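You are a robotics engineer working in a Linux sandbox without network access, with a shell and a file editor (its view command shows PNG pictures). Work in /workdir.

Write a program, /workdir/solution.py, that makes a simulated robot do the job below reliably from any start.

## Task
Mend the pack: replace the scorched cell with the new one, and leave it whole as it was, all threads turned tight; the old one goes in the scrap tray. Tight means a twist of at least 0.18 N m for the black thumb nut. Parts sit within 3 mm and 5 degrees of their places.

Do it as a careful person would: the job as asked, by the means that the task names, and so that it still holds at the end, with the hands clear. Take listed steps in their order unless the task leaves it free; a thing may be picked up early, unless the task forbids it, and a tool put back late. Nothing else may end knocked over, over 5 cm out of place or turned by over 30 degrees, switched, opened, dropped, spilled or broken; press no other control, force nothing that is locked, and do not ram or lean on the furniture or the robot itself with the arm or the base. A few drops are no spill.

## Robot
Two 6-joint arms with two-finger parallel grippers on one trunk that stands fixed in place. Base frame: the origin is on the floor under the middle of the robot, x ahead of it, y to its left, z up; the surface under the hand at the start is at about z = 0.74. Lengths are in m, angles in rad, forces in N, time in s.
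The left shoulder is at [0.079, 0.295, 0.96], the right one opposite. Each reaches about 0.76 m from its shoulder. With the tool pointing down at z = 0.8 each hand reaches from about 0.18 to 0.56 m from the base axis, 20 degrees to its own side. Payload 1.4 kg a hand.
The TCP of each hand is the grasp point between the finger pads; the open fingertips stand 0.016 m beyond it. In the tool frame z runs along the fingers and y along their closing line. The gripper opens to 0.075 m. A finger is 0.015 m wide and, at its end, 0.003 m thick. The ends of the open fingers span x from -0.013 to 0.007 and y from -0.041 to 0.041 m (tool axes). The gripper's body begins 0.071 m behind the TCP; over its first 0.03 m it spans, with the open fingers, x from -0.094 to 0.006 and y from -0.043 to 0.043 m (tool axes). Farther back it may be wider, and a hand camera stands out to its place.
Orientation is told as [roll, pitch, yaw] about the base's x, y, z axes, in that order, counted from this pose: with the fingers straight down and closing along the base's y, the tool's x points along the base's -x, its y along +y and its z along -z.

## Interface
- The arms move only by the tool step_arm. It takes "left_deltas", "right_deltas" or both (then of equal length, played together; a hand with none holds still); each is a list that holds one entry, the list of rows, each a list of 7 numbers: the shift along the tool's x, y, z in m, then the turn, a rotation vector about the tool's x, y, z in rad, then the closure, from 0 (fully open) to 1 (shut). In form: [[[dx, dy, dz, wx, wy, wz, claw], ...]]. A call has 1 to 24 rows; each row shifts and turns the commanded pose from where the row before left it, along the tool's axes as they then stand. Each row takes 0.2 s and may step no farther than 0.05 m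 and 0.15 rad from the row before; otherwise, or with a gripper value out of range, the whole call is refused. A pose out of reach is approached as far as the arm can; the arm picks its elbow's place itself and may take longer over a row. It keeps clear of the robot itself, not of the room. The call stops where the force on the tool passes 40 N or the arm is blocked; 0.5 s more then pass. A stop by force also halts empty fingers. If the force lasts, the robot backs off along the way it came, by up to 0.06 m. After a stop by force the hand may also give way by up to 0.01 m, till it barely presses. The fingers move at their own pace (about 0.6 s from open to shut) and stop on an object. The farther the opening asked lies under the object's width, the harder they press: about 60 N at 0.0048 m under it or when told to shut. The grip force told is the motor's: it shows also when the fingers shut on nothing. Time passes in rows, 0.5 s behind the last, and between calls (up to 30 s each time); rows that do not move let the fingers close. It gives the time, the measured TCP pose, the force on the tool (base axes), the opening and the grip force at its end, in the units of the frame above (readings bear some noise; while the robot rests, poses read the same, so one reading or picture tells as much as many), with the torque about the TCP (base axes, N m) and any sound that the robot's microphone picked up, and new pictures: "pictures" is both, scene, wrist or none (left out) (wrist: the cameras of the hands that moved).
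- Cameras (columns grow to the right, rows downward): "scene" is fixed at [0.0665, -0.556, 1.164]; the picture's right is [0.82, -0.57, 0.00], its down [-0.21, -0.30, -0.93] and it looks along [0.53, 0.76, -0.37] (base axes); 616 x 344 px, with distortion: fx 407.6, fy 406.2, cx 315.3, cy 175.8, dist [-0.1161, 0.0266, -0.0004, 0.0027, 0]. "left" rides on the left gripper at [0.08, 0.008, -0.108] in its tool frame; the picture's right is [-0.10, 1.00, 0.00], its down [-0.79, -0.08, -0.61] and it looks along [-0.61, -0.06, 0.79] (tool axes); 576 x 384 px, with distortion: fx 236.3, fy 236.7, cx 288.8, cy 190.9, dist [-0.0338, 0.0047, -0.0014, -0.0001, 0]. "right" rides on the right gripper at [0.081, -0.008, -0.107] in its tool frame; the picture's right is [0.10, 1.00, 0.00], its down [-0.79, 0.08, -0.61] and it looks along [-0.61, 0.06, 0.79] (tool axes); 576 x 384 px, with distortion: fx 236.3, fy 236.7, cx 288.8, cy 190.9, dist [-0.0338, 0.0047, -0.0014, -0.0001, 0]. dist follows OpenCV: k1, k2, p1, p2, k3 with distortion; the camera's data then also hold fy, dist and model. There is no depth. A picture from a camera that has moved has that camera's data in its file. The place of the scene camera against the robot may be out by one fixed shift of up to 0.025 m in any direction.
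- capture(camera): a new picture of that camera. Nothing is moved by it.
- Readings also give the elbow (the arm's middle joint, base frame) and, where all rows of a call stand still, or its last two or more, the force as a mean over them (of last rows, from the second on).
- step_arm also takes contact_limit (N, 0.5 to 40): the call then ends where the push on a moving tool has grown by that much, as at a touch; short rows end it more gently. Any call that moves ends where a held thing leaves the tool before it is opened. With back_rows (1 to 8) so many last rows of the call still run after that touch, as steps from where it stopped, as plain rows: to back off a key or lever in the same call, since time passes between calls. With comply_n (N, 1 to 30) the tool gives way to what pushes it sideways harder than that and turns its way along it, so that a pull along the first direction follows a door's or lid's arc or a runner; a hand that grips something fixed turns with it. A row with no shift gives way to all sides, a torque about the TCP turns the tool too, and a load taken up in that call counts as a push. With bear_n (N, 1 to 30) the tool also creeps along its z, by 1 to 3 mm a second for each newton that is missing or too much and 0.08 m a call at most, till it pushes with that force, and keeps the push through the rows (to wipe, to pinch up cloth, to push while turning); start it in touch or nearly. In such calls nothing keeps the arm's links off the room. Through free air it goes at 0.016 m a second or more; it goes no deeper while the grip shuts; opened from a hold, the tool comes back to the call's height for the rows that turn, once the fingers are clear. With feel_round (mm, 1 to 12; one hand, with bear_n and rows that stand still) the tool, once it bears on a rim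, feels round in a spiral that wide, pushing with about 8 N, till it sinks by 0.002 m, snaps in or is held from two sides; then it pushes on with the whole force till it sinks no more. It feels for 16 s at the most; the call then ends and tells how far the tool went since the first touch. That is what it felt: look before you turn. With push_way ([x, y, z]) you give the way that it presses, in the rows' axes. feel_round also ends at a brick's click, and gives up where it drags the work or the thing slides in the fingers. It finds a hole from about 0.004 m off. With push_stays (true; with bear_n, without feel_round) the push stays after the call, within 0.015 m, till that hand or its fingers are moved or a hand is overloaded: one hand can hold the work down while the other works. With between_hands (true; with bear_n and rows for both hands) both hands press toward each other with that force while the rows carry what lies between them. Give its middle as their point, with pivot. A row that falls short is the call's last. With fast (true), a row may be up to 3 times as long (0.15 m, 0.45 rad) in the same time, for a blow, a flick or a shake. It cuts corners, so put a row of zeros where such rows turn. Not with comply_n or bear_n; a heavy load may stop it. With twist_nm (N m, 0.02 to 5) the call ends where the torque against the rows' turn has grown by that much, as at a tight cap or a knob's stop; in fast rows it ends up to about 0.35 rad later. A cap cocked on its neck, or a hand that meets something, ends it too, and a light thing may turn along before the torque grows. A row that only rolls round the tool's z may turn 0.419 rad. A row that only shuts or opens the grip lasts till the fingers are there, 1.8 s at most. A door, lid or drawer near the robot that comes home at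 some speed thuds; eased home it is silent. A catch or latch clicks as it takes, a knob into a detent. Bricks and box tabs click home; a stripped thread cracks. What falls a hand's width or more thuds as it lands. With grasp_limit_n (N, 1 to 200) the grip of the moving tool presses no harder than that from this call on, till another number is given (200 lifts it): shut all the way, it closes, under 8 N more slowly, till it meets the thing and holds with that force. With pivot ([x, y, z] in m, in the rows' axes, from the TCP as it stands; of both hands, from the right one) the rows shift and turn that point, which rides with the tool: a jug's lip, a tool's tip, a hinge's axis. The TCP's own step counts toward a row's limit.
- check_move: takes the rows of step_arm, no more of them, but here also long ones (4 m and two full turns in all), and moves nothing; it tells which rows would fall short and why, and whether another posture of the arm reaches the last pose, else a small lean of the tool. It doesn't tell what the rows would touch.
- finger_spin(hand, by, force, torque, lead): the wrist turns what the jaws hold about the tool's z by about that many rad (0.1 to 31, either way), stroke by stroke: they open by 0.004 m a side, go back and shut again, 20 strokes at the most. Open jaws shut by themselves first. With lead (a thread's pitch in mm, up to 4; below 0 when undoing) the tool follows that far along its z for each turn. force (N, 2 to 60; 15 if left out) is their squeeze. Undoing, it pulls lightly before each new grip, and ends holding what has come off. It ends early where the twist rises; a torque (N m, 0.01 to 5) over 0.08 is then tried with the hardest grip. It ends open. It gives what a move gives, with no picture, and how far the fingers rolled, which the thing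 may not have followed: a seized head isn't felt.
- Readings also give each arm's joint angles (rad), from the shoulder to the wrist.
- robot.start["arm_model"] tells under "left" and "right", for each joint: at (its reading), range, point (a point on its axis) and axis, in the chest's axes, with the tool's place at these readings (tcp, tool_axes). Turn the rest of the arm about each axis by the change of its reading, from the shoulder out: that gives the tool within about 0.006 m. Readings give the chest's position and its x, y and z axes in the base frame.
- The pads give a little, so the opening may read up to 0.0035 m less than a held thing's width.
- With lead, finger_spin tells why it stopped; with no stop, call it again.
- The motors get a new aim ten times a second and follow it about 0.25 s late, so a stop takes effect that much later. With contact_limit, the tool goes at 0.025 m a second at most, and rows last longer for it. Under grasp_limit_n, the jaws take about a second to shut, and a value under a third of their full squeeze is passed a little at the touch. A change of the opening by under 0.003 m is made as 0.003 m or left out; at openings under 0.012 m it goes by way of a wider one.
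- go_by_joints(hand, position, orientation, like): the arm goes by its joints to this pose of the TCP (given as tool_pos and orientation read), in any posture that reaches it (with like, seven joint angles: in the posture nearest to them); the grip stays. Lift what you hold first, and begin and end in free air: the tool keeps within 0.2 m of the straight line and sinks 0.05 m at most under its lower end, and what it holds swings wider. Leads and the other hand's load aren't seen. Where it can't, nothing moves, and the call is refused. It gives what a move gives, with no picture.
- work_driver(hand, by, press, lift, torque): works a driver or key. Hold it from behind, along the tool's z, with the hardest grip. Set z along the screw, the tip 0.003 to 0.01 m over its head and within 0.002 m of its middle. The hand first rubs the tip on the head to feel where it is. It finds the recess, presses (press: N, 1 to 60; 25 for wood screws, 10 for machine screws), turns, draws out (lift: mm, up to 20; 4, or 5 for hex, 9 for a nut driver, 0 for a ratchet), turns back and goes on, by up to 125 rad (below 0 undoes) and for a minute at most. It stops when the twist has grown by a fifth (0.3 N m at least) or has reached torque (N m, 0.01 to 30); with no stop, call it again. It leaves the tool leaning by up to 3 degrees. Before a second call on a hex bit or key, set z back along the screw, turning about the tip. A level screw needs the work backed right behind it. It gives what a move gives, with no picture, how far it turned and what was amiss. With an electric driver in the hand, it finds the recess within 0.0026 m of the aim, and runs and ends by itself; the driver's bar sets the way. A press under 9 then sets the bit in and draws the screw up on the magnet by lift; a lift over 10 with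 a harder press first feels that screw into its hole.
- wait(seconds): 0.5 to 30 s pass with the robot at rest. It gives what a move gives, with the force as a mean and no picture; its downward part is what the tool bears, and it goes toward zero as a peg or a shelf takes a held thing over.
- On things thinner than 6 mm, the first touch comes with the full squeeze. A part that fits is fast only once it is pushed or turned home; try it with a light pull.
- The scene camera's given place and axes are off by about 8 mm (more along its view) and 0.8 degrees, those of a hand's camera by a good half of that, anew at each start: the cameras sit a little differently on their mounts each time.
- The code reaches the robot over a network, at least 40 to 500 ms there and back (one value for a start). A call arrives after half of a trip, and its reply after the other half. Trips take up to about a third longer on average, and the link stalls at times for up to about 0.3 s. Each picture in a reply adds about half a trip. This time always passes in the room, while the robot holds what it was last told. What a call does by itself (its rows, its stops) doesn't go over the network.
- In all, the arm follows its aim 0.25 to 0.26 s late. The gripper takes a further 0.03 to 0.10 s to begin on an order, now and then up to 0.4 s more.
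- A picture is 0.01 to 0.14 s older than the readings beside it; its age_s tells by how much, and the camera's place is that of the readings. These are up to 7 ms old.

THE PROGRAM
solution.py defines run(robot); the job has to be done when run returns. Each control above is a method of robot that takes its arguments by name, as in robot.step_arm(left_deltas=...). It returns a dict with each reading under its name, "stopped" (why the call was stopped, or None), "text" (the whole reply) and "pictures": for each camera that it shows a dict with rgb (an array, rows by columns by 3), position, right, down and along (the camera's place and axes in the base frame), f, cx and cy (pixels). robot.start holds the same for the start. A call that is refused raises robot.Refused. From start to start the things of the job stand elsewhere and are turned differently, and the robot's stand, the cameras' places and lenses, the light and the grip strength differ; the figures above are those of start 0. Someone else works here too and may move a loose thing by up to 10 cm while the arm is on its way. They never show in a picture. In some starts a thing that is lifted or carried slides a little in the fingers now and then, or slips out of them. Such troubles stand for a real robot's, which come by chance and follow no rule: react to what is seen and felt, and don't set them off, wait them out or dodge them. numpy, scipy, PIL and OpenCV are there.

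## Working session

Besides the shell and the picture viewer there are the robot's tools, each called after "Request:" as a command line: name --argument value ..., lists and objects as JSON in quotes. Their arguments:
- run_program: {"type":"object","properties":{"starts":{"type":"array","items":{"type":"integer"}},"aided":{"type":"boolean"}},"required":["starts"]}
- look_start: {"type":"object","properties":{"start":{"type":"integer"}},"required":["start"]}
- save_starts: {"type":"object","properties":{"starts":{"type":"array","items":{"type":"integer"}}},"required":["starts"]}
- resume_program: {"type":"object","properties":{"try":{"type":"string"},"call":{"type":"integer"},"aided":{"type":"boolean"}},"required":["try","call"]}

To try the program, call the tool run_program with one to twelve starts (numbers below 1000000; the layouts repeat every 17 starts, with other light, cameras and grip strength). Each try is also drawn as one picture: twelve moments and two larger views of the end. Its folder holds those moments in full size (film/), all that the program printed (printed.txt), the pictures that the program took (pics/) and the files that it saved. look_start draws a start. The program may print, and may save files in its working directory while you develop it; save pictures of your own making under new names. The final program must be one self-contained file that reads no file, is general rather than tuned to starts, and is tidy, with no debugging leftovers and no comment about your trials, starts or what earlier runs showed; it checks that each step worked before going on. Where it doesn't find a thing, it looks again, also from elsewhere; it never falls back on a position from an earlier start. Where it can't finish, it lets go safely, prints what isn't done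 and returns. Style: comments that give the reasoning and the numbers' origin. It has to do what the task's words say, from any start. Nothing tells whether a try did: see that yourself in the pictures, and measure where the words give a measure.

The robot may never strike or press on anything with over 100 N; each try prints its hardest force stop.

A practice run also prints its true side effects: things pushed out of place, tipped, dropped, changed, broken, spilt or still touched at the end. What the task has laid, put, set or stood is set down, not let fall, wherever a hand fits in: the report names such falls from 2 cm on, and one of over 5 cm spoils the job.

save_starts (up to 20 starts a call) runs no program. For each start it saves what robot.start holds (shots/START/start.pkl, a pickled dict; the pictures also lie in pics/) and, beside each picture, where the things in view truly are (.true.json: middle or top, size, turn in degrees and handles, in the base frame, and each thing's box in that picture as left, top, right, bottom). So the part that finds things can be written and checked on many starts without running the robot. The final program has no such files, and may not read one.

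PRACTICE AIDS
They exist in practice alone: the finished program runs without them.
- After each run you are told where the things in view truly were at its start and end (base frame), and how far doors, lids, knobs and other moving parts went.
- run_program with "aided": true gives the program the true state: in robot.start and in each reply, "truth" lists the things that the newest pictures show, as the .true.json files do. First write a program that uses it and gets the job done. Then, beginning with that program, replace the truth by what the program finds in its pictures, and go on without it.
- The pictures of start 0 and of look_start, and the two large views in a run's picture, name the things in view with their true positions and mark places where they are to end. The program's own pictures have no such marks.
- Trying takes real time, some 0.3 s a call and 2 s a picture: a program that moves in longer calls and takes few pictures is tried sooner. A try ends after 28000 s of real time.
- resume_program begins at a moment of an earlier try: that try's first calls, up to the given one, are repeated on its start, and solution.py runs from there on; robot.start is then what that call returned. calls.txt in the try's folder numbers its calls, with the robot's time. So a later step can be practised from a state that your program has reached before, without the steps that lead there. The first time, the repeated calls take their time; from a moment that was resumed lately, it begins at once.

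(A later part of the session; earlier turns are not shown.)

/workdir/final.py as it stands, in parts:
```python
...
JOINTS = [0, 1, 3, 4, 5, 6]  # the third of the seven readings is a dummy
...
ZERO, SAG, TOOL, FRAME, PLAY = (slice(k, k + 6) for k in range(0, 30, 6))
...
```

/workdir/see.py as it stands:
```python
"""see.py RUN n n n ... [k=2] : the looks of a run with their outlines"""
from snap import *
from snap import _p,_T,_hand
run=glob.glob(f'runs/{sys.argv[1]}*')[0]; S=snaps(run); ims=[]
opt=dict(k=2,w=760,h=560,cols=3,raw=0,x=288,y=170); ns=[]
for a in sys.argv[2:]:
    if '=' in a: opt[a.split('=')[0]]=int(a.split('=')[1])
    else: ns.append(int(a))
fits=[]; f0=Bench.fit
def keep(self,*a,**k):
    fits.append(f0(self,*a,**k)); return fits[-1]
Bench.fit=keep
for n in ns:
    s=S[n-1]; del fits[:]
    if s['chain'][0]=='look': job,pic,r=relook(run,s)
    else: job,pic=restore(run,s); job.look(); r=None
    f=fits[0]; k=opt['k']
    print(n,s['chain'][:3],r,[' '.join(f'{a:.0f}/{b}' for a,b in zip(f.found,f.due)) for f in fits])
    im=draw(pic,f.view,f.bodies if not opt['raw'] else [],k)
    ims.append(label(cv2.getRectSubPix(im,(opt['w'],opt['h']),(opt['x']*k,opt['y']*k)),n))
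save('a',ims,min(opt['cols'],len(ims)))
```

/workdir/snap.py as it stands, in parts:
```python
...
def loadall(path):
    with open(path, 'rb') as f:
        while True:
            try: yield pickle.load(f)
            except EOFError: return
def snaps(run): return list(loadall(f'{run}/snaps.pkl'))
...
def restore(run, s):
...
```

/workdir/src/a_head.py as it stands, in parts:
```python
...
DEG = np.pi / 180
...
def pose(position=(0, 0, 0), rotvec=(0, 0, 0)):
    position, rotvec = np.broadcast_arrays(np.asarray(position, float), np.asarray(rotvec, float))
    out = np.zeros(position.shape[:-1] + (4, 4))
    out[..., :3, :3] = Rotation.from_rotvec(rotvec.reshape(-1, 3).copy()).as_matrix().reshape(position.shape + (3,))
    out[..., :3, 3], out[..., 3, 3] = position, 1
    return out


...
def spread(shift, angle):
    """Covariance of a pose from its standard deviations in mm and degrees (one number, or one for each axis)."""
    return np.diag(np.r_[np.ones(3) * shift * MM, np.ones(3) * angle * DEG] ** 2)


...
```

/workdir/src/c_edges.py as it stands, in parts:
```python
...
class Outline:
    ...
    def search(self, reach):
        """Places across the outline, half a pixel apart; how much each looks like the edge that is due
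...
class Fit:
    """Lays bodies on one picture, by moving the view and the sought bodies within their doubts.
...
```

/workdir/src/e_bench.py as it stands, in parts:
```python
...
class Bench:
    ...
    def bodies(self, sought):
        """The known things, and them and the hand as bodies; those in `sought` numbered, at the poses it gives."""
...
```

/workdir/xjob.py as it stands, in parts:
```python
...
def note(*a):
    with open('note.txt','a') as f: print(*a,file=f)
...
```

```bash
cd /workdir && cat src/d_arm.py
```

```text
# ---------------------------------------------------------------- the arms

JOINTS = [0, 1, 3, 4, 5, 6]  # the third of the seven readings is a dummy
ELBOW = 2
# What lies between the motors' readings and the tool's true pose, with its standard deviations: each joint's
# zero, its sag per N m, a shift of the tool, a shift of the bench frame, and each joint's play.
ZERO, SAG, TOOL, FRAME, PLAY = (slice(k, k + 6) for k in range(0, 30, 6))
ERROR_SIZE = np.r_[np.array([1, 2, 2.5, 3.5, 2.5, 4]) * DEG, np.array([0, 0.15, 0.3, 0.7, 0.6, 0]) * DEG,
                   [1.5 * MM] * 3, [0.4 * DEG] * 3, np.array([50, 50, 5]) * MM, np.array([0.7, 0.7, 8]) * DEG,
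                   np.array([0.12, 0.06, 0.06, 0.1, 0.15, 0.15]) * DEG]
STAND = (0.175, 0.87)  # its front and top in the base frame, as check_move tells them
WINDUP = np.r_[[6 * MM] * 3, [4 * DEG] * 3]  # the most that corrections may add up to: about 8 N on a blocked hand


class Arm:
    """One arm. Its goals are true poses in the bench frame; a Kalman filter, fed by the hand camera's
    pictures of the pack, learns how they differ from what the motors read."""

    def __init__(self, robot, name):
        self.robot, self.name, self.side = robot, name, 1 if name == "left" else -1
        model = robot.start["arm_model"][name]
        chest = np.array(robot.start["chest position"])
        self.rest = np.array(model["at"])[JOINTS]
        # A sagging joint meets its stop when it reads 0.1 rad less, and the other joints then throw the hand aside.
        self.low, self.high = np.array(model["range"])[JOINTS].T + [[0.1], [-0.1]]
        self.low[ELBOW] = 0.4  # it is straight at 0.24, and nearly stretched the arm follows its aim badly
        self.points, self.axes = np.array(model["point"])[JOINTS] + chest, unit(np.array(model["axis"])[JOINTS])
        self.rest_pose = pose(model["tcp"] + chest, Rotation.from_matrix(np.transpose(model["tool_axes"])).as_rotvec())
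        # The bench frame in the base frame. Until the pack is found, it stands for the bench's top ahead of the robot.
        self.bench = pose((0.55, 0, 0.74))
        self.error, self.doubt = np.zeros(30), np.diag(ERROR_SIZE ** 2)
        self.joints, self.held = self.rest, None
        self.take(robot.start)
        self.aim, self.wound = self.read, np.zeros(6)  # the commanded pose, and the corrections made to it
        self.claw = 1 - min(self.width / OPEN, 1)
        self.mount = inv(self.read) @ Picture(robot.start["pictures"][name]).read
        # Swung out to its own side, the arm leaves the whole bench to the other.
        self.home = self.solve(inv(self.bench) @ tool_pose((0.2, self.side * 0.46, 1.0), self.side * 45 * DEG, 0))[0]

    def chain(self, joints):
        """The tool's pose in the base frame, with a point on each joint's axis and that axis."""
        steps = pose(self.points) @ pose(rotvec=self.axes * (joints - self.rest)[..., None]) @ pose(-self.points)
        frame, points, axes = np.eye(4), [], []
        for k in range(6):
            frame = frame @ steps[..., k, :, :]
            points.append(apply(frame, self.points[k]))
            axes.append(frame[..., :3, :3] @ self.axes[k])
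        return frame @ self.rest_pose, np.stack(points, axis=-2), np.stack(axes, axis=-2)

    @staticmethod
    def jacobian(tool, points, axes):
        """How the tool moves, in its own axes, with each joint."""
        return adjoint(inv(tool)) @ np.swapaxes(np.concatenate([np.cross(points, axes), axes], axis=-1), -1, -2)

    def true_pose(self, joints):
        """The tool's pose in the bench frame at these readings, its Jacobian, and the load on each joint."""
        _, points, axes = self.chain(joints)
        # Rough masses of upper arm, forearm, wrist and hand, with the last joint that carries each:
        # only the shape of the load matters, as the filter learns its size.
        masses = ((1, [1, 2], 1), (1, [2, 3], 2), (0.6, [4], 3), (0.8, [5], 5))
        load = sum(mass * (np.arange(6) <= last)
                   * (np.cross(points[..., at, :].mean(-2, keepdims=True) - points, -9.8 * Z) * axes).sum(-1)
                   for mass, at, last in masses)
        error = self.error
        tool, points, axes = self.chain(joints + error[ZERO] + error[SAG] * load + error[PLAY])
        tool = tool @ exp(error[TOOL])
        return exp(error[FRAME]) @ inv(self.bench) @ tool, self.jacobian(tool, points, axes), load

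    def solve(self, goals, start=(0.3, 0.6, 1.4, 0.9, 1.57, 0), spare=0.0):
        """The readings that bring the tool nearest to each goal, and the room (rad) left to the joints' stops.

        The room is -1 where the goal is out of reach. Begun from the middle of its range, the wrist's roll
        finds the right way round.
        """
        shape, goals = goals.shape[:-2], goals.reshape(-1, 4, 4)
        joints = np.array(np.broadcast_to(start, (len(goals), 6)), float)
        low, high = self.low + spare, self.high - spare
        scale = np.array([1, 1, 1, 0.2, 0.2, 0.2])  # a radian counts like the hand's length
        misses, busy = np.zeros(len(goals)), np.arange(len(goals))
        for _ in range(30):
            if not len(busy):
                break
            now = joints[busy]
            tool, slopes, _ = self.true_pose(now)
            miss, slopes = scale * log(inv(tool) @ goals[busy]), scale[:, None] * slopes
            pull = np.einsum("nij,ni->nj", slopes, miss)
            free = ~((now <= low) & (pull < 0) | (now >= high) & (pull > 0))
            slopes = slopes * free[:, None]
            # The damping keeps it from swinging about a far goal.
            damping = (2e-5 + 0.15 * norm(miss, axis=1))[:, None, None] * np.eye(6)
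            step = np.linalg.solve(np.swapaxes(slopes, 1, 2) @ slopes + damping, (pull * free)[..., None])[..., 0]
            size = np.abs(step).max(1)
            joints[busy] = np.clip(now + step / np.maximum(size / 0.5, 1)[:, None], low, high)
            misses[busy], busy = norm(miss, axis=1), busy[size > 3e-4]
        room = np.minimum(joints - self.low, self.high - joints)
        room[:, ELBOW] /= 2  # the elbow moves twice as far as the others for a change of reach
        # The robot keeps the hand off its own stand. That counts like a joint's stop, on a lever of 0.2 m.
        clear = (apply(self.chain(joints)[0], HAND_CORNERS)[..., ::2] - STAND).max(-1).min(-1)
        room = np.minimum(room.min(1), clear / 0.2)
        return joints.reshape(shape + (6,)), np.where(misses < 0.5 * MM, room, -1).reshape(shape)

    def take(self, reply):
        """Takes in a reply's readings."""
        self.reply = reply
        rotvec = Rotation.from_euler("xyz", reply[self.name + "_orientation"]).as_rotvec()
        self.read = pose(reply[self.name + "_tool_pos"], rotvec) @ DOWN
        self.width = reply[self.name + "_grip_width"]
        self.push, self.twist = reply[self.name + "_force"][2], reply[self.name + "_torque"][2]
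        # The joints are told coarsely, the pose finely: one Newton step makes them agree.
        joints = np.array(reply[self.name + "_joint angles"])[JOINTS]
        tool, points, axes = self.chain(joints)
        slopes = self.jacobian(tool, points, axes)
        joints = joints + np.linalg.solve(slopes.T @ slopes + 1e-6 * np.eye(6), slopes.T @ log(inv(tool) @ self.read))
        # A joint's play is forgotten as it moves.
        kept = np.ones(30)
        kept[PLAY] = np.exp(-np.abs(joints - self.joints) / 0.03 - 0.05)
        self.error = self.error * kept
        self.doubt = self.doubt * np.outer(kept, kept) + np.diag(ERROR_SIZE ** 2 * (1 - kept ** 2))
        self.joints = joints

    @property
    def tool(self):
        return self.true_pose(self.joints)[0]

    def view(self):
        """The bench frame as the camera is expected to see it, its covariance, and how it moves with each error."""
        tool, per_joint, load = self.true_pose(self.joints)
        slopes = np.hstack([per_joint, per_joint * load, np.eye(6), adjoint(inv(tool)), per_joint])
        slopes = -adjoint(inv(self.mount)) @ slopes
        return inv(tool @ self.mount), slopes @ self.doubt @ slopes.T + spread(0.15, 0.03), slopes

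    def learn(self, shift, after):
        """Kalman update from a picture that moved the view by `shift` and narrowed its covariance to `after`."""
        _, before, slopes = self.view()
        gain = self.doubt @ slopes.T @ inv(before)
        self.error = self.error + gain @ shift
        self.doubt = self.doubt - gain @ (before - after) @ gain.T

    def tie(self, seen):
        """Starts the filter anew from one view of the bench frame, good to about 2 mm and a degree."""
        self.error = np.zeros(30)
        place = self.tool @ self.mount @ seen
        self.bench = self.bench @ pose(place[:3, 3] * [1, 1, 0], log(place)[3:] * Z)
        weight = inv(adjoint(seen) @ spread(2, 1) @ adjoint(seen).T)
        for _ in range(3):  # the step is too large for one linear update
            self.doubt = np.diag(ERROR_SIZE ** 2)
            view, before, _ = self.view()
            after = inv(inv(before) + weight)
            self.learn(after @ weight @ log(seen @ inv(view)), after)

    def hand(self, fingers=FINGER_MASKS):
        """The hand's own parts as bodies that ride with the camera."""
        frame = inv(self.mount)
        jaws = [Body(fingers[side], frame @ pose(side * self.width / 2 * Y), True, None) for side in (-1, 1)]
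        return jaws + [Body(PALM, frame, True, None)]

    def find_fingers(self):
        """Learns how the camera sits on its mount, from the open fingers' outline against the mat."""
        bodies = [Body(body.solids, self.mount @ body.pose, False, 0) for body in self.hand(FINGERS)]
        backdrop = Body(MAT, turn(np.pi, X, Z / 2), True, None)
        fit = Fit(self.picture(), inv(self.mount), bodies + [backdrop], [spread((3, 3, 6), 0.3)])
        if fit.quality(0) > 0.6:
            self.mount = inv(fit.view)
        return fit.quality(0) > 0.6

    def rows_by_joints(self, path, pace=0.035):
        """Rows along a path of readings, at this pace in m a row and just under the 0.15 rad allowed.

        The joints trail their aims unequally, which throws the hand off its path. So shoulder and elbow
        keep the pace too, as if on levers of 0.25 m.
        """
        aims = np.vstack([self.aim[None], self.chain(path)[0]])
        steps = log(inv(aims[:-1]) @ aims[1:])
        swings = 0.25 * np.abs(np.diff(path, axis=0, prepend=path[:1])[:, :ELBOW + 1]).max(1)
        cost = np.maximum(np.maximum(norm(steps[:, :3], axis=1), swings) / pace, norm(steps[:, 3:], axis=1) / 0.146)
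        cost = np.r_[0, np.cumsum(cost + 1e-9)]
        count = int(np.ceil(cost[-1]))
        at = np.interp(np.linspace(0, cost[-1], count + 1), cost, np.arange(len(aims)))
        leg = np.minimum(at.astype(int), len(steps) - 1)
        aims = aims[leg] @ exp(steps[leg] * (at - leg)[:, None])
        self.aim = aims[-1]
        return [row + [self.claw] for row in log(inv(aims[:-1]) @ aims[1:]).tolist()]

    def rows(self, goals, pace=0.015):
        """Rows through true poses in the bench frame."""
        path, room = self.solve(goals.reshape(-1, 4, 4))
        if room.min() < 0:
            raise Mishap(f"a pose is out of the {self.name} arm's reach")
        return self.rows_by_joints(path, pace)

    def pause(self, count=1, opening=None):
        """Rows that stand still, with the jaws set to this opening from now on."""
        if opening is not None:
            self.claw = float(np.clip(1 - opening / OPEN, 0, 1))
        return [[0.0] * 6 + [self.claw] for _ in range(count)]

    def play(self, rows, **options):
        """Plays rows. Returns whether they were stopped by a twist that was asked for; any other stop is a mishap."""
        stopped = None
        while rows and not stopped:
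            try:
                self.take(self.robot.step_arm(**{self.name + "_deltas": [rows[:24]]}, **options))
            except self.robot.Refused as refusal:
                self.aim = self.read
                raise Mishap(f"a move was refused: {refusal}") from None
            if "out of reach" in self.reply["text"]:
                self.aim = self.read
                raise Mishap(f"the {self.name} arm fell short")
            rows, stopped = rows[24:], self.reply["stopped"]
        if stopped:
            self.aim = self.read
        if self.held and self.width < self.held.shape.width / 2:
            part, self.held = self.held, None
            part.pose, part.holder, part.missing = self.tool @ part.pose, None, True
            raise Mishap(f"the {part.name} slipped out of the fingers")
        if stopped and "twist_nm" not in options:
            raise Mishap(f"the {self.name} arm was stopped: {stopped}")
        return bool(stopped)

    def move(self, goal, pace=0.015):
        self.play(self.rows(goal, pace))

    def correct(self, goal, share):
        """Has the next rows make up for a share of what the tool falls short of its goal by.

        Friction leaves it up to 3 mm short, and the robot's own commanded pose drifts from `aim`.
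        """
        step = np.clip(self.wound + share * log(inv(self.tool) @ goal), -WINDUP, WINDUP) - self.wound
        self.wound, self.aim = self.wound + step, self.aim @ exp(-step)

    def sideways(self, goal, point):
        """The goal, raised or lowered so that this point of the tool is at its present height."""
        return up(apply(self.tool, point)[2] - apply(goal, point)[2]) @ goal

    def settle(self, goal, points, within, level=False):
        """Brings these points of the tool close to their goals; with `level`, only sideways."""
        for _ in range(4):
            wanted = self.sideways(goal, np.mean(points, axis=0)) if level else goal
            if norm(apply(wanted, points) - apply(self.tool, points), axis=1).max() < within:
                return
            self.correct(wanted, 0.7)
            self.move(goal)

    def picture(self):
        """A picture with its readings, after a row at rest: a picture is up to 0.14 s older than they are."""
        self.play(self.pause(), pictures="wrist")
        return Picture(self.reply["pictures"][self.name])
```

```bash
cd /workdir && sed -n 545,625p runs/029_start217/note.txt | sed 's/  */ /g; s/\[ /[/g' | cut -c1-185
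```

```text
1040.2 c389 . l 1 <-0.1 -29.5 90.0 yaw -75 tilt 30 roll 0> lag [-0.2 1.1 0.2] w 46.9 F [2. -0.6 1.9] Tz 0.04
1041.6 c390 . l 2 <0.2 -30.8 63.8 yaw -75 tilt 30 roll 0> lag [0.2 -0.2 2. ] w 46.9 F [-0.4 1.2 1.5] Tz -0.02
1042.8 c391 fit 390/564 41/67 157/179 view [-1.4 -0.5 1.4] [-0. -0.3 -0.2]
1042.8 c391 look#60 left <1.8 -29.6 64.6 yaw -75 tilt 30 roll 0> scorched cell True [0.3 -30.4 11.8 | 0.1 -0.2 -0.0]
1044.6 c392 . l 1 <-2.7 -30.8 58.1 yaw -75 tilt 30 roll -0> lag [-2.2 -0. -3.1] w 46.9 F [0.3 -0.1 0.5] Tz -0.03
1045.7 c393 . l 1 <-0.2 -31.3 59.9 yaw -75 tilt 30 roll 0> lag [-0.3 -0.6 -1.8] w 46.9 F [5.6 -2.6 -1. ] Tz -0.01
1047.0 c394 . l 1 <0.2 -30.3 60.2 yaw -75 tilt 30 roll 0> lag [0.1 0.4 -1.6] w 46.9 F [-0.5 0.7 -0.7] Tz 0.01
1048.4 c395 . l 1 <1.3 -30.9 62.6 yaw -75 tilt 30 roll 0> lag [1.3 -0.3 0.8] w 46.9 F [-6.6 1.6 -0.1] Tz -0.04
1050.6 c396 . l 1 <0.1 -31.8 63.5 yaw -75 tilt 30 roll -0> lag [0.3 -1. 1.8] w 24.8 F [0.8 -0.3 0.4] Tz 0.03
1052.1 c397 . l 3 <-0.2 -32.0 69.0 yaw -75 tilt 30 roll -0> lag [-0.3 -0.1 -2.9] w 24.8 F [-0.3 -0.9 -1.7] Tz -0.02
1053.5 c398 . l 2 <0.2 -31.6 77.0 yaw -75 tilt 30 roll -0> lag [0.1 0.2 -3.4] w 24.8 F [1.5 0.4 -2.5] Tz 0.02
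1054.9 c399 . l 2 <0.1 -32.0 86.1 yaw -75 tilt 30 roll -0> lag [0. -0.2 -2.9] w 24.8 F [2.8 -0.9 -2.1] Tz 0.01
1056.2 c400 . l 2 <-1.3 -31.9 94.4 yaw -75 tilt 30 roll -0> lag [-1.4 0. -2.9] w 24.8 F [-1.1 0.1 -2.7] Tz 0.0
1057.7 c401 . l 2 <-0.1 -31.4 102.9 yaw -75 tilt 30 roll -0> lag [-0. 0.4 -2.8] w 24.8 F [3.2 -1.4 -3.6] Tz 0.01
1059.2 c402 . l 2 <1.0 -31.9 113.7 yaw -75 tilt 30 roll 0> lag [0.8 -0.1 -0.9] w 24.8 F [8.2 -3.3 -0.8] Tz -0.01
1060.5 c403 . l 2 <0.4 -31.2 120.7 yaw -75 tilt 30 roll -0> lag [0.3 0.6 -2.2] w 24.8 F [5. -1.2 -1.1] Tz 0.0
1061.9 c404 . l 2 <-0.5 -31.7 128.0 yaw -75 tilt 30 roll -0> lag [-0.6 0.2 -3.5] w 24.8 F [5.9 -1.8 -1.8] Tz -0.01
1063.2 c405 fit 189/272 59/95 147/165 view [2.4 2.4 0.8] [-0.4 0.1 0.9]
1063.2 c405 fit 189/283 72/99 147/165 view [2.4 2.5 0.8] [-0.4 0.1 0.9]
1063.2 c405 fit 189/283 74/98 147/165 view [2.4 2.5 0.8] [-0.4 0.1 0.9]
1063.2 c405 look#61 left <-3.2 -30.5 125.7 yaw -75 tilt 30 roll -1> HELD [-3.1 -31.5 73.7 | 0.1 0.2 0.3] slid [0.0 0.0 0.0 | 0.0 -0.0 -0.0]
1063.2 c405 best_goal(scorched cell, Goals(15))
1063.2 c405 detours(scorched cell, array(2, 144))
1063.2 c405 -> (array(2, 144), Goals(60), array(60,)) cpu 8.8
1063.2 c405 best_goal(scorched cell, Goals(60), array(60,))
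1063.2 c405 -> [-170.0 -160.0 0.0 | 0.0 0.0 75.0]
1063.2 c405 set_down(scorched cell, [-170.0 -160.0 0.0 | 0.0 0.0 75.0])
1081.5 c406 . l 12 <-168.9 -164.4 132.4 yaw -1 tilt 31 roll -2> lag [1.3 -1.3 -0.1] w 24.8 F [-2.7 5. -3.6] Tz -0.02
1082.6 c407 fit 8/340 78/105 0/227 view [-0.3 -0.5 -0.5] [0.2 -0.1 -0.1]
1082.6 c407 look#62 left <-170.5 -162.2 130.8 yaw -1 tilt 31 roll -2> HELD [-170.4 -163.9 78.5 | -1.0 1.8 73.9] slid [-1.0 1.5 -0.3 | 1.2 1.1 -0.0]
1082.6 c407 !! set_down: Mishap the place for the scorched cell isn't free
1082.6 c407 !! fetch: Mishap the place for the scorched cell isn't free
1082.6 c407 !! scrap: Mishap the place for the scorched cell isn't free
1082.6 c407 recover(right nut)
1082.6 c407 find(right nut)
1084.3 c408 . l 1 <-171.2 -159.8 129.4 yaw -1 tilt 30 roll -1> lag [-0.7 2.4 -1.2] w 24.8 F [-1.7 3.1 -2.1] Tz -0.02
1085.5 c409 fit 270/333 84/102 123/219 view [-0.8 -0.2 -1. ] [-0. -0.1 0.1]
1085.5 c409 look#63 left <-170.1 -158.9 129.4 yaw -1 tilt 30 roll -1> HELD [-170.4 -160.1 77.3 | -0.3 1.8 74.2] slid [-0.9 1.7 -0.0 | 1.3 0.9 0.0]
1085.5 c409 spot right nut 0.28 cpu 1.1
1085.5 c409 use(left)
1089.0 c410 . l 5 <-72.4 -108.6 189.9 yaw -14 tilt 30 roll 0> lag [-1.6 2.3 -0.1] w 24.8 F [-6. 4.9 -3.4] Tz 0.05
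1090.2 c411 fit 416/474 97/106 78/99 view [-1.5 -0.1 -1.4] [0.1 -0.2 0.1]
1090.2 c411 look#64 left <-70.1 -107.1 190.1 yaw -14 tilt 30 roll 0> HELD [-70.6 -106.6 138.0 | 1.3 0.6 60.8] slid [-0.9 1.8 -0.0 | 1.3 0.8 -0.0]
1090.2 c411 spot right nut 0.28 cpu 1.1
1090.2 c411 use(left)
1093.8 c412 . l 5 <-207.2 -95.4 186.2 yaw -30 tilt 8 roll -2> lag [0.6 -0.3 -1.6] w 24.8 F [5. -4.4 -0.4] Tz 0.0
1095.0 c413 fit 338/400 95/105 127/227 view [-1.7 -0.6 -0.9] [0.2 -0.3 0.2]
1095.0 c413 look#65 left <-204.8 -94.1 186.0 yaw -30 tilt 8 roll -2> HELD [-223.0 -85.3 137.9 | 18.0 15.7 44.6] slid [-0.9 1.6 -0.2 | 1.0 0.8 -0.0]
1095.0 c413 spot right nut 0.28 cpu 2.0
1095.0 c413 use(left)
1100.4 c414 . l 8 <7.2 -55.7 176.9 yaw -74 tilt 37 roll 2> lag [-2.2 4.1 1. ] w 24.8 F [6.5 -2. 2. ] Tz 0.04
1101.6 c415 fit 124/158 88/106 88/92 view [1. 2.2 1.5] [-0.5 -0. 0.5]
1101.6 c415 look#66 left <6.8 -53.6 172.3 yaw -73 tilt 36 roll 2> HELD [10.0 -58.4 120.3 | -4.5 -3.3 1.5] slid [-0.9 1.5 -0.3 | 1.1 0.9 -0.0]
1101.6 c415 spot right nut 0.41 [-98.1 -159.6 0.3 | -0.1 -0.1 -30.3] cpu 1.9
1101.6 c415 -> None cpu 7.3
1101.6 c415 -> None cpu 7.3
1101.6 c415 scrap()
1101.6 c415 fetch(scorched cell, Goals(15))
1101.6 c415 best_goal(scorched cell, Goals(15))
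1101.6 c415 detours(scorched cell, array(2, 144))
1101.6 c415 -> (array(2, 144), Goals(60), array(60,)) cpu 8.5
1101.6 c415 best_goal(scorched cell, Goals(60), array(60,))
1101.6 c415 -> [-170.0 -160.0 0.0 | 0.0 0.0 75.0]
1101.6 c415 set_down(scorched cell, [-170.0 -160.0 0.0 | 0.0 0.0 75.0])
1120.2 c416 . l 10 <-169.0 -164.1 131.0 yaw -1 tilt 32 roll -1> lag [1.4 -1.5 -0.8] w 24.8 F [-3.2 5.3 -1.9] Tz -0.02
1121.4 c417 fit 7/340 69/97 9/221 view [-0.5 -0.1 -0.4] [0.1 -0.1 -0.1]
1121.4 c417 look#67 left <-170.0 -162.2 129.6 yaw -1 tilt 31 roll -1> HELD [-169.4 -162.9 77.3 | -0.7 0.6 74.4] slid [-1.0 1.6 -0.2 | 1.3 1.1 -0.0]
1121.4 c417 !! set_down: Mishap the place for the scorched cell isn't free
1121.4 c417 !! fetch: Mishap the place for the scorched cell isn't free
1121.4 c417 !! scrap: Mishap the place for the scorched cell isn't free
1121.4 c417 recover(contact strip)
1121.4 c417 find(contact strip)
1123.1 c418 . l 1 <-170.8 -160.7 127.9 yaw -1 tilt 31 roll -1> lag [-0.8 1.5 -1.6] w 24.8 F [0.6 -0.5 0.6] Tz -0.01
1124.3 c419 fit 273/336 88/103 121/220 view [-0.6 -0.1 -0.6] [-0. -0. 0.]
1124.3 c419 look#68 left <-170.3 -160.1 127.7 yaw -1 tilt 31 roll -1> HELD [-169.7 -160.6 75.5 | -0.4 0.3 74.5] slid [-0.9 1.6 -0.2 | 1.1 0.9 -0.0]
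1124.3 c419 spot contact strip 0.65 [-99.0 -1.0 -0.4 | 0.3 1.6 0.1] cpu 0.9
1124.3 c419 scrap()
1124.3 c419 fetch(scorched cell, Goals(15))
1124.3 c419 best_goal(scorched cell, Goals(15))
1124.3 c419 detours(scorched cell, array(2, 144))
1124.3 c419 -> (array(2, 144), Goals(60), array(60,)) cpu 8.7
```

```bash
cd /workdir && export OMP_NUM_THREADS=1 OPENBLAS_NUM_THREADS=1 && python3 see.py 029_start217 62 63 67 68 k=1 w=576 h=384 x=288 y=192 cols=2; cat > t31.py <<'E'
from snap import *
run='runs/029_start217'
T=list(loadall(run+'/tape.pkl'))
for c in (405,406,407,408,409,416,417,418,419):
    name,k,r=T[c]
    rows=np.array(k['left_deltas'][0])
    print(c,r['clock'],np.round(r['left_joint angles'],3).tolist(),np.round(r['left_orientation'],3).tolist(),r['left_tool_pos'],[ (p['age_s'],np.round(p['position'],4).tolist(),np.round(p['along'],3).tolist()) for p in r['pictures'].values()])
    if c in (406,): print(np.round(rows,3).tolist()); print(r['text'][:500])
E
python3 t31.py
```

```text
62 ['look', '_looked', 'set_down'] False ['8/340 78/105 0/227']
63 ['look', '_looked', 'find'] False ['270/333 84/102 123/219']
67 ['look', '_looked', 'set_down'] False ['7/340 69/97 9/221']
68 ['look', '_looked', 'find'] False ['273/336 88/103 121/220']
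405 1063.2 [0.375, 1.108, 0.0, 0.569, 1.236, 1.185, -0.869] [-0.07, -0.44, -1.273] [0.5448, 0.0757, 0.8701] [(0.041, [0.5252, 0.1933, 0.9325], [0.149, -0.88, -0.451])]
406 1081.5 [0.906, 0.654, 0.0, 1.386, 0.791, 1.986, 0.82] [0.046, -0.511, -0.033] [0.3799, -0.0477, 0.8751] []
[[-0.006, -0.001, -0.011, 0.001, -0.0, -0.0, 1.0], [0.0, 0.0, 0.0, 0.0, 0.0, 0.0, 1.0], [-0.01, -0.018, 0.004, -0.04, 0.058, -0.119, 1.0], [-0.007, -0.021, 0.004, -0.051, 0.047, -0.12, 1.0], [-0.003, -0.022, 0.004, -0.061, 0.033, -0.12, 1.0], [0.0, -0.022, 0.002, -0.066, 0.018, -0.12, 1.0], [0.004, -0.022, 0.001, -0.069, 0.002, -0.12, 1.0], [0.007, -0.021, -0.0, -0.067, -0.014, -0.12, 1.0], [0.01, -0.018, -0.002, -0.062, -0.029, -0.12, 1.0], [0.012, -0.016, -0.004, -0.054, -0.042, -0.12, 1.0], [0.013, -0.012, -0.005, -0.043, -0.053, -0.12, 1.0], [0.013, -0.009, -0.006, -0.031, -0.061, -0.12, 1.0]]
clock: 1081.5
left_tool_pos: [0.3799, -0.0477, 0.8751]
left_orientation: [0.046, -0.511, -0.033]
left_force: [-2.7, 5.0, -3.6]
left_torque: [-0.07, 0.0, -0.02]
left_grip_width: 0.0248
left_gripper_force: 30.5
left_joint angles: [0.906, 0.654, 0.0, 1.386, 0.791, 1.986, 0.82]
left_elbow: [0.171, 0.158, 1.1691]
right_tool_pos: [0.1995, -0.458, 1.01]
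right_orientation: [0.0, -0.004, -0.787]
right_force: [-0.3, -0.3, -0.1]
right_torque: [0.02, 0.0, 0.0]
right_grip_width: 0.0749
right_gripper_force: 0
407 1082.6 [0.906, 0.66, 0.0, 1.381, 0.806, 1.988, 0.822] [0.058, -0.503, -0.037] [0.3783, -0.0455, 0.8739] [(0.038, [0.257, -0.0392, 0.9298], [0.914, -0.048, -0.402])]
408 1084.3 [0.904, 0.658, 0.0, 1.386, 0.812, 1.988, 0.824] [0.065, -0.498, -0.037] [0.3776, -0.0431, 0.8727] []
409 1085.5 [0.904, 0.658, 0.0, 1.386, 0.812, 1.988, 0.824] [0.065, -0.498, -0.037] [0.3777, -0.0431, 0.8728] [(0.036, [0.2564, -0.0371, 0.9291], [0.912, -0.043, -0.407])]
416 1120.2 [0.916, 0.665, 0.0, 1.375, 0.801, 2.014, 0.831] [0.068, -0.526, -0.037] [0.3793, -0.0478, 0.8741] []
417 1121.4 [0.916, 0.667, 0.0, 1.375, 0.812, 2.014, 0.831] [0.077, -0.518, -0.04] [0.3783, -0.0459, 0.873] [(0.024, [0.2558, -0.0413, 0.9271], [0.921, -0.037, -0.388])]
418 1123.1 [0.915, 0.665, 0.0, 1.382, 0.81, 2.014, 0.831] [0.08, -0.515, -0.042] [0.3775, -0.0444, 0.8714] []
419 1124.3 [0.915, 0.665, 0.0, 1.382, 0.81, 2.014, 0.831] [0.082, -0.515, -0.042] [0.3774, -0.0443, 0.8713] [(0.043, [0.2552, -0.0397, 0.9255], [0.92, -0.034, -0.391])]
```

View /workdir/v/a.png

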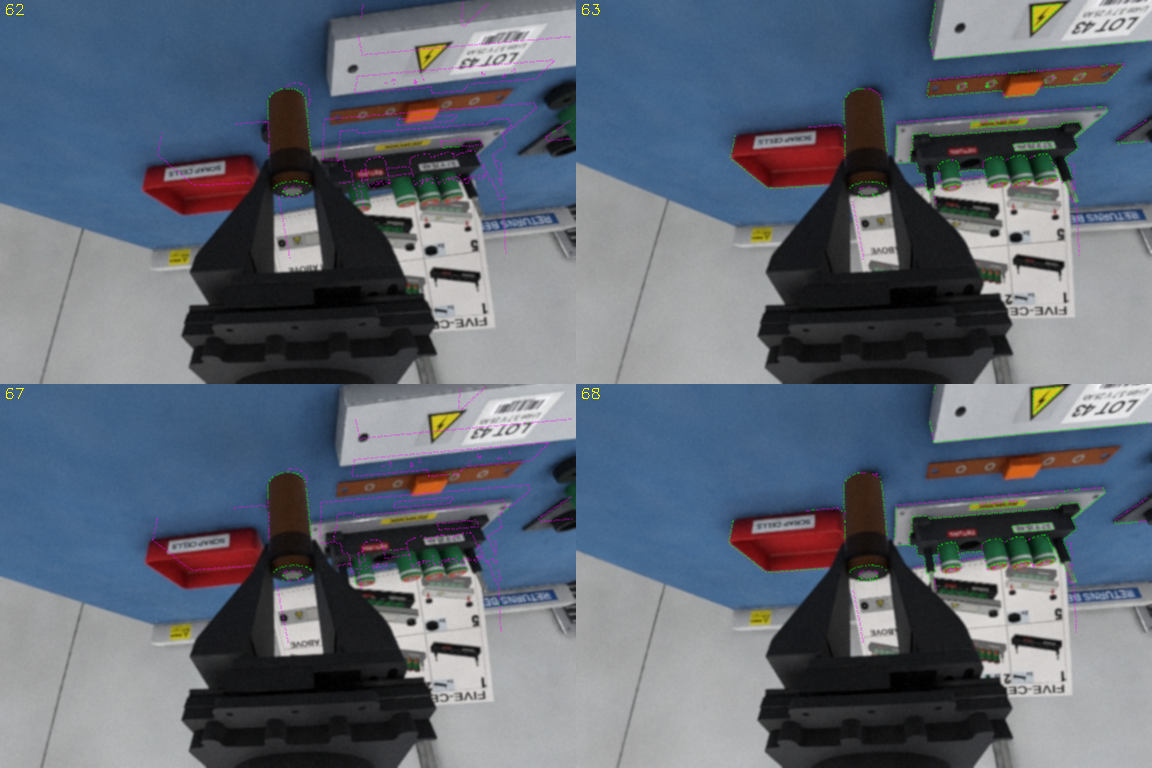

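```bash
cd /workdir && cat > t32.py <<'E'
import glob,re
tot=0
for f in sorted(glob.glob('runs/02[6-9]*/note.txt')):
    L=open(f).read().split('\n'); 
    fits=[]
    for i,l in enumerate(L):
        m=re.search(r' fit ((?:\d+/\d+ ?)+)',l)
        if m: fits.append([tuple(map(int,x.split('/'))) for x in m.group(1).split()])
        elif 'look#' in l:
            tot+=1
            best=max(sum(a for a,b in q)/max(sum(b for a,b in q),1) for q in fits)
            q=fits[-1]
            land=q[0]
            if best<0.45 or (land[1]>60 and max(q[0][0] for q in fits)<0.25*land[1]):
                prev=[x for x in L[max(0,i-8):i] if ' . ' in x]
                print(f[5:18],re.sub(' +',' ',l)[:95],q, re.sub(' +',' ',prev[-1]).split('<')[0][-6:] if prev else '')
            fits=[]
        elif 'find_pack' in l or 'find_fingers' in l: fits=[]
print(tot)
E
python3 t32.py; ls runs/029_start217/pics | head -3; cat runs/029_start217/pics/$(ls runs/029_start217/pics | grep json | sed -n 70p) | head -c 600
```

```text
027_start41/n  305.7 c113 look#30 left <0.3 -85.7 106.9 yaw -150 tilt 30 roll -0> right nut True [0.2 -87.1 9 [(47, 223), (56, 68), (74, 96), (251, 297)] . l 2 
027_start41/n  388.5 c144 look#31 left <0.8 -86.9 112.3 yaw -150 tilt 30 roll 0> right nut True [0.2 -87.1 97 [(42, 200), (57, 66), (63, 89), (266, 307)]  l 30 
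027_start41/n  545.8 c193 look#33 left <0.7 -86.3 114.0 yaw -150 tilt 30 roll 0> right nut True [0.1 -87.0 10 [(43, 190), (67, 68), (61, 88), (282, 315)]  l 31 
027_start41/n  568.9 c203 look#34 left <1.7 -88.0 117.0 yaw -150 tilt 30 roll 0> right nut True [0.0 -86.9 10 [(43, 178), (65, 67), (63, 87), (277, 312)]  l 31 
027_start41/n  942.6 c484 look#96 left <-0.1 0.0 81.6 yaw -90 tilt 25 roll 0> cover False [0.2 -0.2 71.0 | -0 [(2, 513), (0, 265)] . l 1 
027_start41/n  946.1 c487 look#97 left <0.1 -1.0 83.6 yaw -90 tilt 25 roll 0> [(3, 524), (0, 264)] . l 3 
028_start211/  298.7 c114 look#30 left <0.4 -83.9 106.3 yaw -150 tilt 30 roll -0> right nut True [0.1 -87.0 9 [(50, 207), (52, 65), (63, 91), (269, 302)] . l 2 
028_start211/  584.5 c222 look#35 left <-0.7 -87.7 115.9 yaw -150 tilt 30 roll -0> right nut True [0.1 -87.0  [(32, 144), (66, 66), (60, 78), (274, 304)]  l 31 
029_start212/  357.9 c158 look#29 left <2.1 -85.8 135.0 yaw -100 tilt 40 roll 0> [(4, 66), (0, 47), (78, 165)] . l 9 
029_start212/ 1094.0 c573 look#99 left <1.7 -1.0 83.3 yaw -90 tilt 25 roll 0> cover False [0.5 -0.7 71.0 | -0 [(2, 489), (74, 217)] . l 1 
029_start212/ 1097.0 c576 look#100 left <1.9 -2.0 83.6 yaw -90 tilt 25 roll 1> [(2, 488), (74, 214)] . l 1 
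029_start212/ 1101.5 c579 look#101 left <22.2 -61.4 179.7 yaw -75 tilt 35 roll 1> [(4, 176), (50, 92)] . l 1 
029_start212/ 1105.0 c581 look#102 left <-10.1 89.7 179.4 yaw -85 tilt 22 roll -0> [(21, 264), (193, 224)] . l 4 
029_start212/ 1769.6 c890 look#137 left <2.5 -83.2 127.6 yaw -94 tilt 34 roll -1> [(0, 60), (0, 54), (71, 175)]  l 12 
029_start212/ 1773.3 c892 look#138 left <-1.2 -87.7 128.5 yaw -32 tilt 34 roll -0> [(1, 111), (1, 73), (1, 149)]  l 10 
029_start217/  879.3 c308 look#40 left <-106.2 -164.1 88.5 yaw -6 tilt 39 roll -1> HELD [-102.5 -164.6 77.8 | [(0, 278), (19, 37), (0, 243), (0, 81)]  l 10 
029_start217/ 1082.6 c407 look#62 left <-170.5 -162.2 130.8 yaw -1 tilt 31 roll -2> HELD [-170.4 -163.9 78.5  [(8, 340), (78, 105), (0, 227)]  l 12 
029_start217/ 1121.4 c417 look#67 left <-170.0 -162.2 129.6 yaw -1 tilt 31 roll -1> HELD [-169.4 -162.9 77.3  [(7, 340), (69, 97), (9, 221)]  l 10 
029_start217/ 1286.7 c497 look#91 left <-3.4 -29.8 134.3 yaw -75 tilt 29 roll -1> HELD [-4.3 -28.4 84.6 | 0.0 [(3, 274), (65, 89), (7, 157)] . l 6 
029_start217/ 1290.2 c499 look#92 left <-0.4 -29.5 142.7 yaw -75 tilt 30 roll 0> HELD [-0.1 -28.7 93.0 | 0.5  [(7, 254), (57, 86), (1, 141)] . l 3 
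029_start217/ 1294.2 c501 look#93 left <-3.4 -32.6 141.0 yaw -75 tilt 30 roll -0> HELD [-3.5 -31.9 91.3 | 0.0 [(48, 229), (68, 91), (104, 145)] . l 1 
029_start217/ 1405.9 c558 look#109 left <-3.2 -30.9 135.8 yaw -75 tilt 30 roll -1> HELD [-3.9 -29.4 86.1 | -0 [(3, 260), (62, 89), (0, 149)] . l 6 
029_start217/ 1686.3 c731 look#146 left <-3.1 0.7 125.8 yaw -90 tilt 40 roll -2> HELD [-3.2 0.7 113.4 | 0.9 1 [(0, 72), (98, 183), (0, 59)] . l 6 
029_start217/ 1708.8 c747 look#149 left <-1.3 1.3 123.9 yaw -89 tilt 41 roll -1> HELD [-1.1 0.9 111.6 | 0.4 0 [(2, 43), (136, 205), (0, 61)] . l 3 
029_start217/ 2011.6 c945 look#185 left <1.7 -88.2 139.6 yaw -31 tilt 46 roll 0> [(0, 92), (0, 22), (8, 106)] . l 9 
029_start228/  395.2 c147 look#31 left <0.8 -88.1 111.6 yaw -150 tilt 30 roll -0> right nut True [0.1 -87.0 9 [(33, 147), (54, 63), (60, 80), (267, 297)]  l 30 
029_start228/  478.4 c176 look#32 left <-0.5 -87.2 113.2 yaw -150 tilt 30 roll 0> right nut True [0.0 -86.9 9 [(32, 137), (57, 63), (62, 77), (262, 291)]  l 30 
029_start228/  556.3 c200 look#33 left <-0.1 -87.6 115.2 yaw -150 tilt 30 roll 0> right nut True [0.0 -86.9 1 [(30, 130), (60, 60), (59, 76), (268, 291)]  l 30 
029_start228/  596.5 c212 look#35 left <-0.6 -88.1 115.4 yaw -150 tilt 30 roll 0> right nut True [0.1 -86.9 1 [(30, 131), (65, 65), (55, 75), (262, 291)]  l 31 
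3063
000_left.json
000_left.png
000_right.json
{"position": [0.5349, 0.1508, 0.8898], "right": [0.9941, 0.1083, -0.0], "down": [0.031, -0.2847, 0.9581], "along": [0.1037, -0.9525, -0.2863], "f": 236.3, "cx": 288.8, "cy": 190.9, "fy": 236.7, "dist": [-0.0338, 0.0047, -0.0014, -0.0001, 0], "model": "radial", "age_s": 0.02}
```

```bash
cd /workdir && export OMP_NUM_THREADS=1 OPENBLAS_NUM_THREADS=1 && cat > t33.py <<'E'
from snap import *
from snap import _p,_T,_hand
np.set_printoptions(precision=2,suppress=True,linewidth=200)
for run,ns in (('runs/029_start217',(40,41,62,63,67,91,92,93,94,109,110,146,149,185,186)),('runs/029_start212',(29,30,137,138,139))):
    S=snaps(run); T=list(loadall(run+'/tape.pkl'))
    for n in ns:
        s=S[n-1]; job,pic=restore(run,s); arm=job.arm
        view,doubt,sl=arm.view()
        best=None
        for wide in (1.5,3,5):
            extra=sl[:,PLAY]@np.diag((np.array([.3,.3,.3,1,1,1])*wide*DEG)**2)@sl[:,PLAY].T
            f=Fit(pic,view,job.bodies({job.fixture:(pose(),0)})[1],[doubt+extra,spread(.3,.1)])
            q=f.found.sum()/max(f.due.sum(),1)
            if best is None or q>best[0]: best=q,f,wide
        q,f,wide=best
        j=np.linalg.lstsq(sl[:,PLAY],f.shift[:6],rcond=None)[0]/DEG
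        c=s['call']; prev=np.array(T[c-2][2][arm.name+'_joint angles'])[JOINTS]
        print(n,f'q{q:.2f} w{wide}','joint off',j,'moved',(arm.joints-prev)/DEG,'age',pic.data['age_s'], 'dt',round(T[c][2]['clock']-T[c-1][2]['clock'],1))
    del S,T
E
python3 t33.py
```

```text
40 q0.86 w1.5 joint off [-0.78  0.72  0.99  1.16 -0.41 -0.25] moved [ 10.71 -21.74  50.91 -39.    -9.97 -19.12] age 0.048 dt 1.2
41 q0.78 w5 joint off [-0.06 -0.19  0.73 -1.17  0.24 -0.51] moved [-0.46  4.38  3.03 -6.44  0.03 -0.1 ] age 0.02 dt 1.2
62 q0.66 w3 joint off [-0.78  1.26  1.64  2.14 -0.6   0.01] moved [ 30.5  -25.76  46.62 -24.67  46.01  96.9 ] age 0.038 dt 1.1
63 q0.72 w1.5 joint off [-0.31 -0.01  0.09 -0.16 -0.18 -0.25] moved [-0.04 -0.1   0.29  0.26  0.03  0.09] age 0.036 dt 1.2
67 q0.65 w1.5 joint off [-0.57  0.8   0.78  1.86 -0.66 -0.11] moved [ 30.21 -22.04  47.96 -21.66  50.28  93.35] age 0.024 dt 1.2
91 q0.69 w3 joint off [-0.26 -2.49 -1.64 -4.04 -0.76 -0.05] moved [ -1.87  19.67 -38.49  21.11  -1.15  -2.19] age 0.047 dt 1.2
92 q0.72 w5 joint off [ 0.01 -1.13  2.81 -0.26  0.28  1.  ] moved [-0.19 -1.48  1.29 -1.08 -0.02 -0.19] age 0.022 dt 1.3
93 q0.79 w5 joint off [ 0.01 -1.36  2.91 -0.56  0.38  0.44] moved [-0.   -0.99  1.97 -1.47 -0.01  0.03] age 0.034 dt 1.2
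94 q0.65 w5 joint off [ 0.53 -0.14  0.45 -0.17  0.34  0.52] moved [-12.55 -60.66 101.48 -52.11  27.75  56.92] age 0.027 dt 1.2
109 q0.86 w5 joint off [ 0.15 -0.8  -0.86 -1.11  0.02 -0.02] moved [ -1.52  17.54 -33.82  17.73  -0.86  -1.7 ] age 0.033 dt 1.1
110 q0.75 w3 joint off [-0.02 -0.1  -0.    0.17  0.19  0.22] moved [-0.1  -0.22  0.76 -0.52 -0.01 -0.01] age 0.025 dt 1.2
146 q0.36 w1.5 joint off [ 0.02 -0.3  -0.31 -4.08  0.24 -1.05] moved [ -1.07  19.62 -39.8   22.13  -0.29  -1.78] age 0.019 dt 1.1
149 q0.87 w1.5 joint off [-0.08 -0.59  0.18  1.82  1.22 -0.09] moved [-0.26  1.24 -3.79  3.22 -0.04  0.1 ] age 0.037 dt 1.2
185 q0.95 w5 joint off [ 0.06 -0.51  2.67 -0.99  0.31 -0.06] moved [  7.77 -22.57  45.02 -44.01  37.82  53.71] age 0.025 dt 1.1
186 q0.91 w3 joint off [-0.04 -0.71  1.78 -0.67  0.33  0.22] moved [  8.05  23.18 -45.73  46.97  39.04  54.79] age 0.037 dt 1.2
29 q0.84 w3 joint off [-0.27 -0.35  2.35  0.48 -0.08 -0.24] moved [ -8.37  28.03 -54.94  55.77 -38.63 -72.74] age 0.014 dt 0.8
30 q0.88 w5 joint off [-0.09 -1.07  2.18 -1.05  0.23 -0.  ] moved [-0.14 -1.03  8.82 -6.06 -0.35 -0.46] age 0.019 dt 0.7
137 q0.81 w5 joint off [-0.24  1.01  1.08  1.43 -0.26  0.08] moved [ 12.13  29.65 -57.92  39.78 -27.13 -52.39] age 0.027 dt 0.9
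138 q0.10 w3 joint off [ 0.62 -0.54 -0.35 -1.14 -1.83  0.13] moved [  6.64 -23.8   46.1  -43.65  31.81  64.86] age 0.023 dt 0.8
139 q0.94 w1.5 joint off [-0.28  0.11 -0.55  0.61 -0.33 -0.04] moved [  6.1   18.91 -38.27  38.25  32.36  63.96] age 0.016 dt 0.8
```

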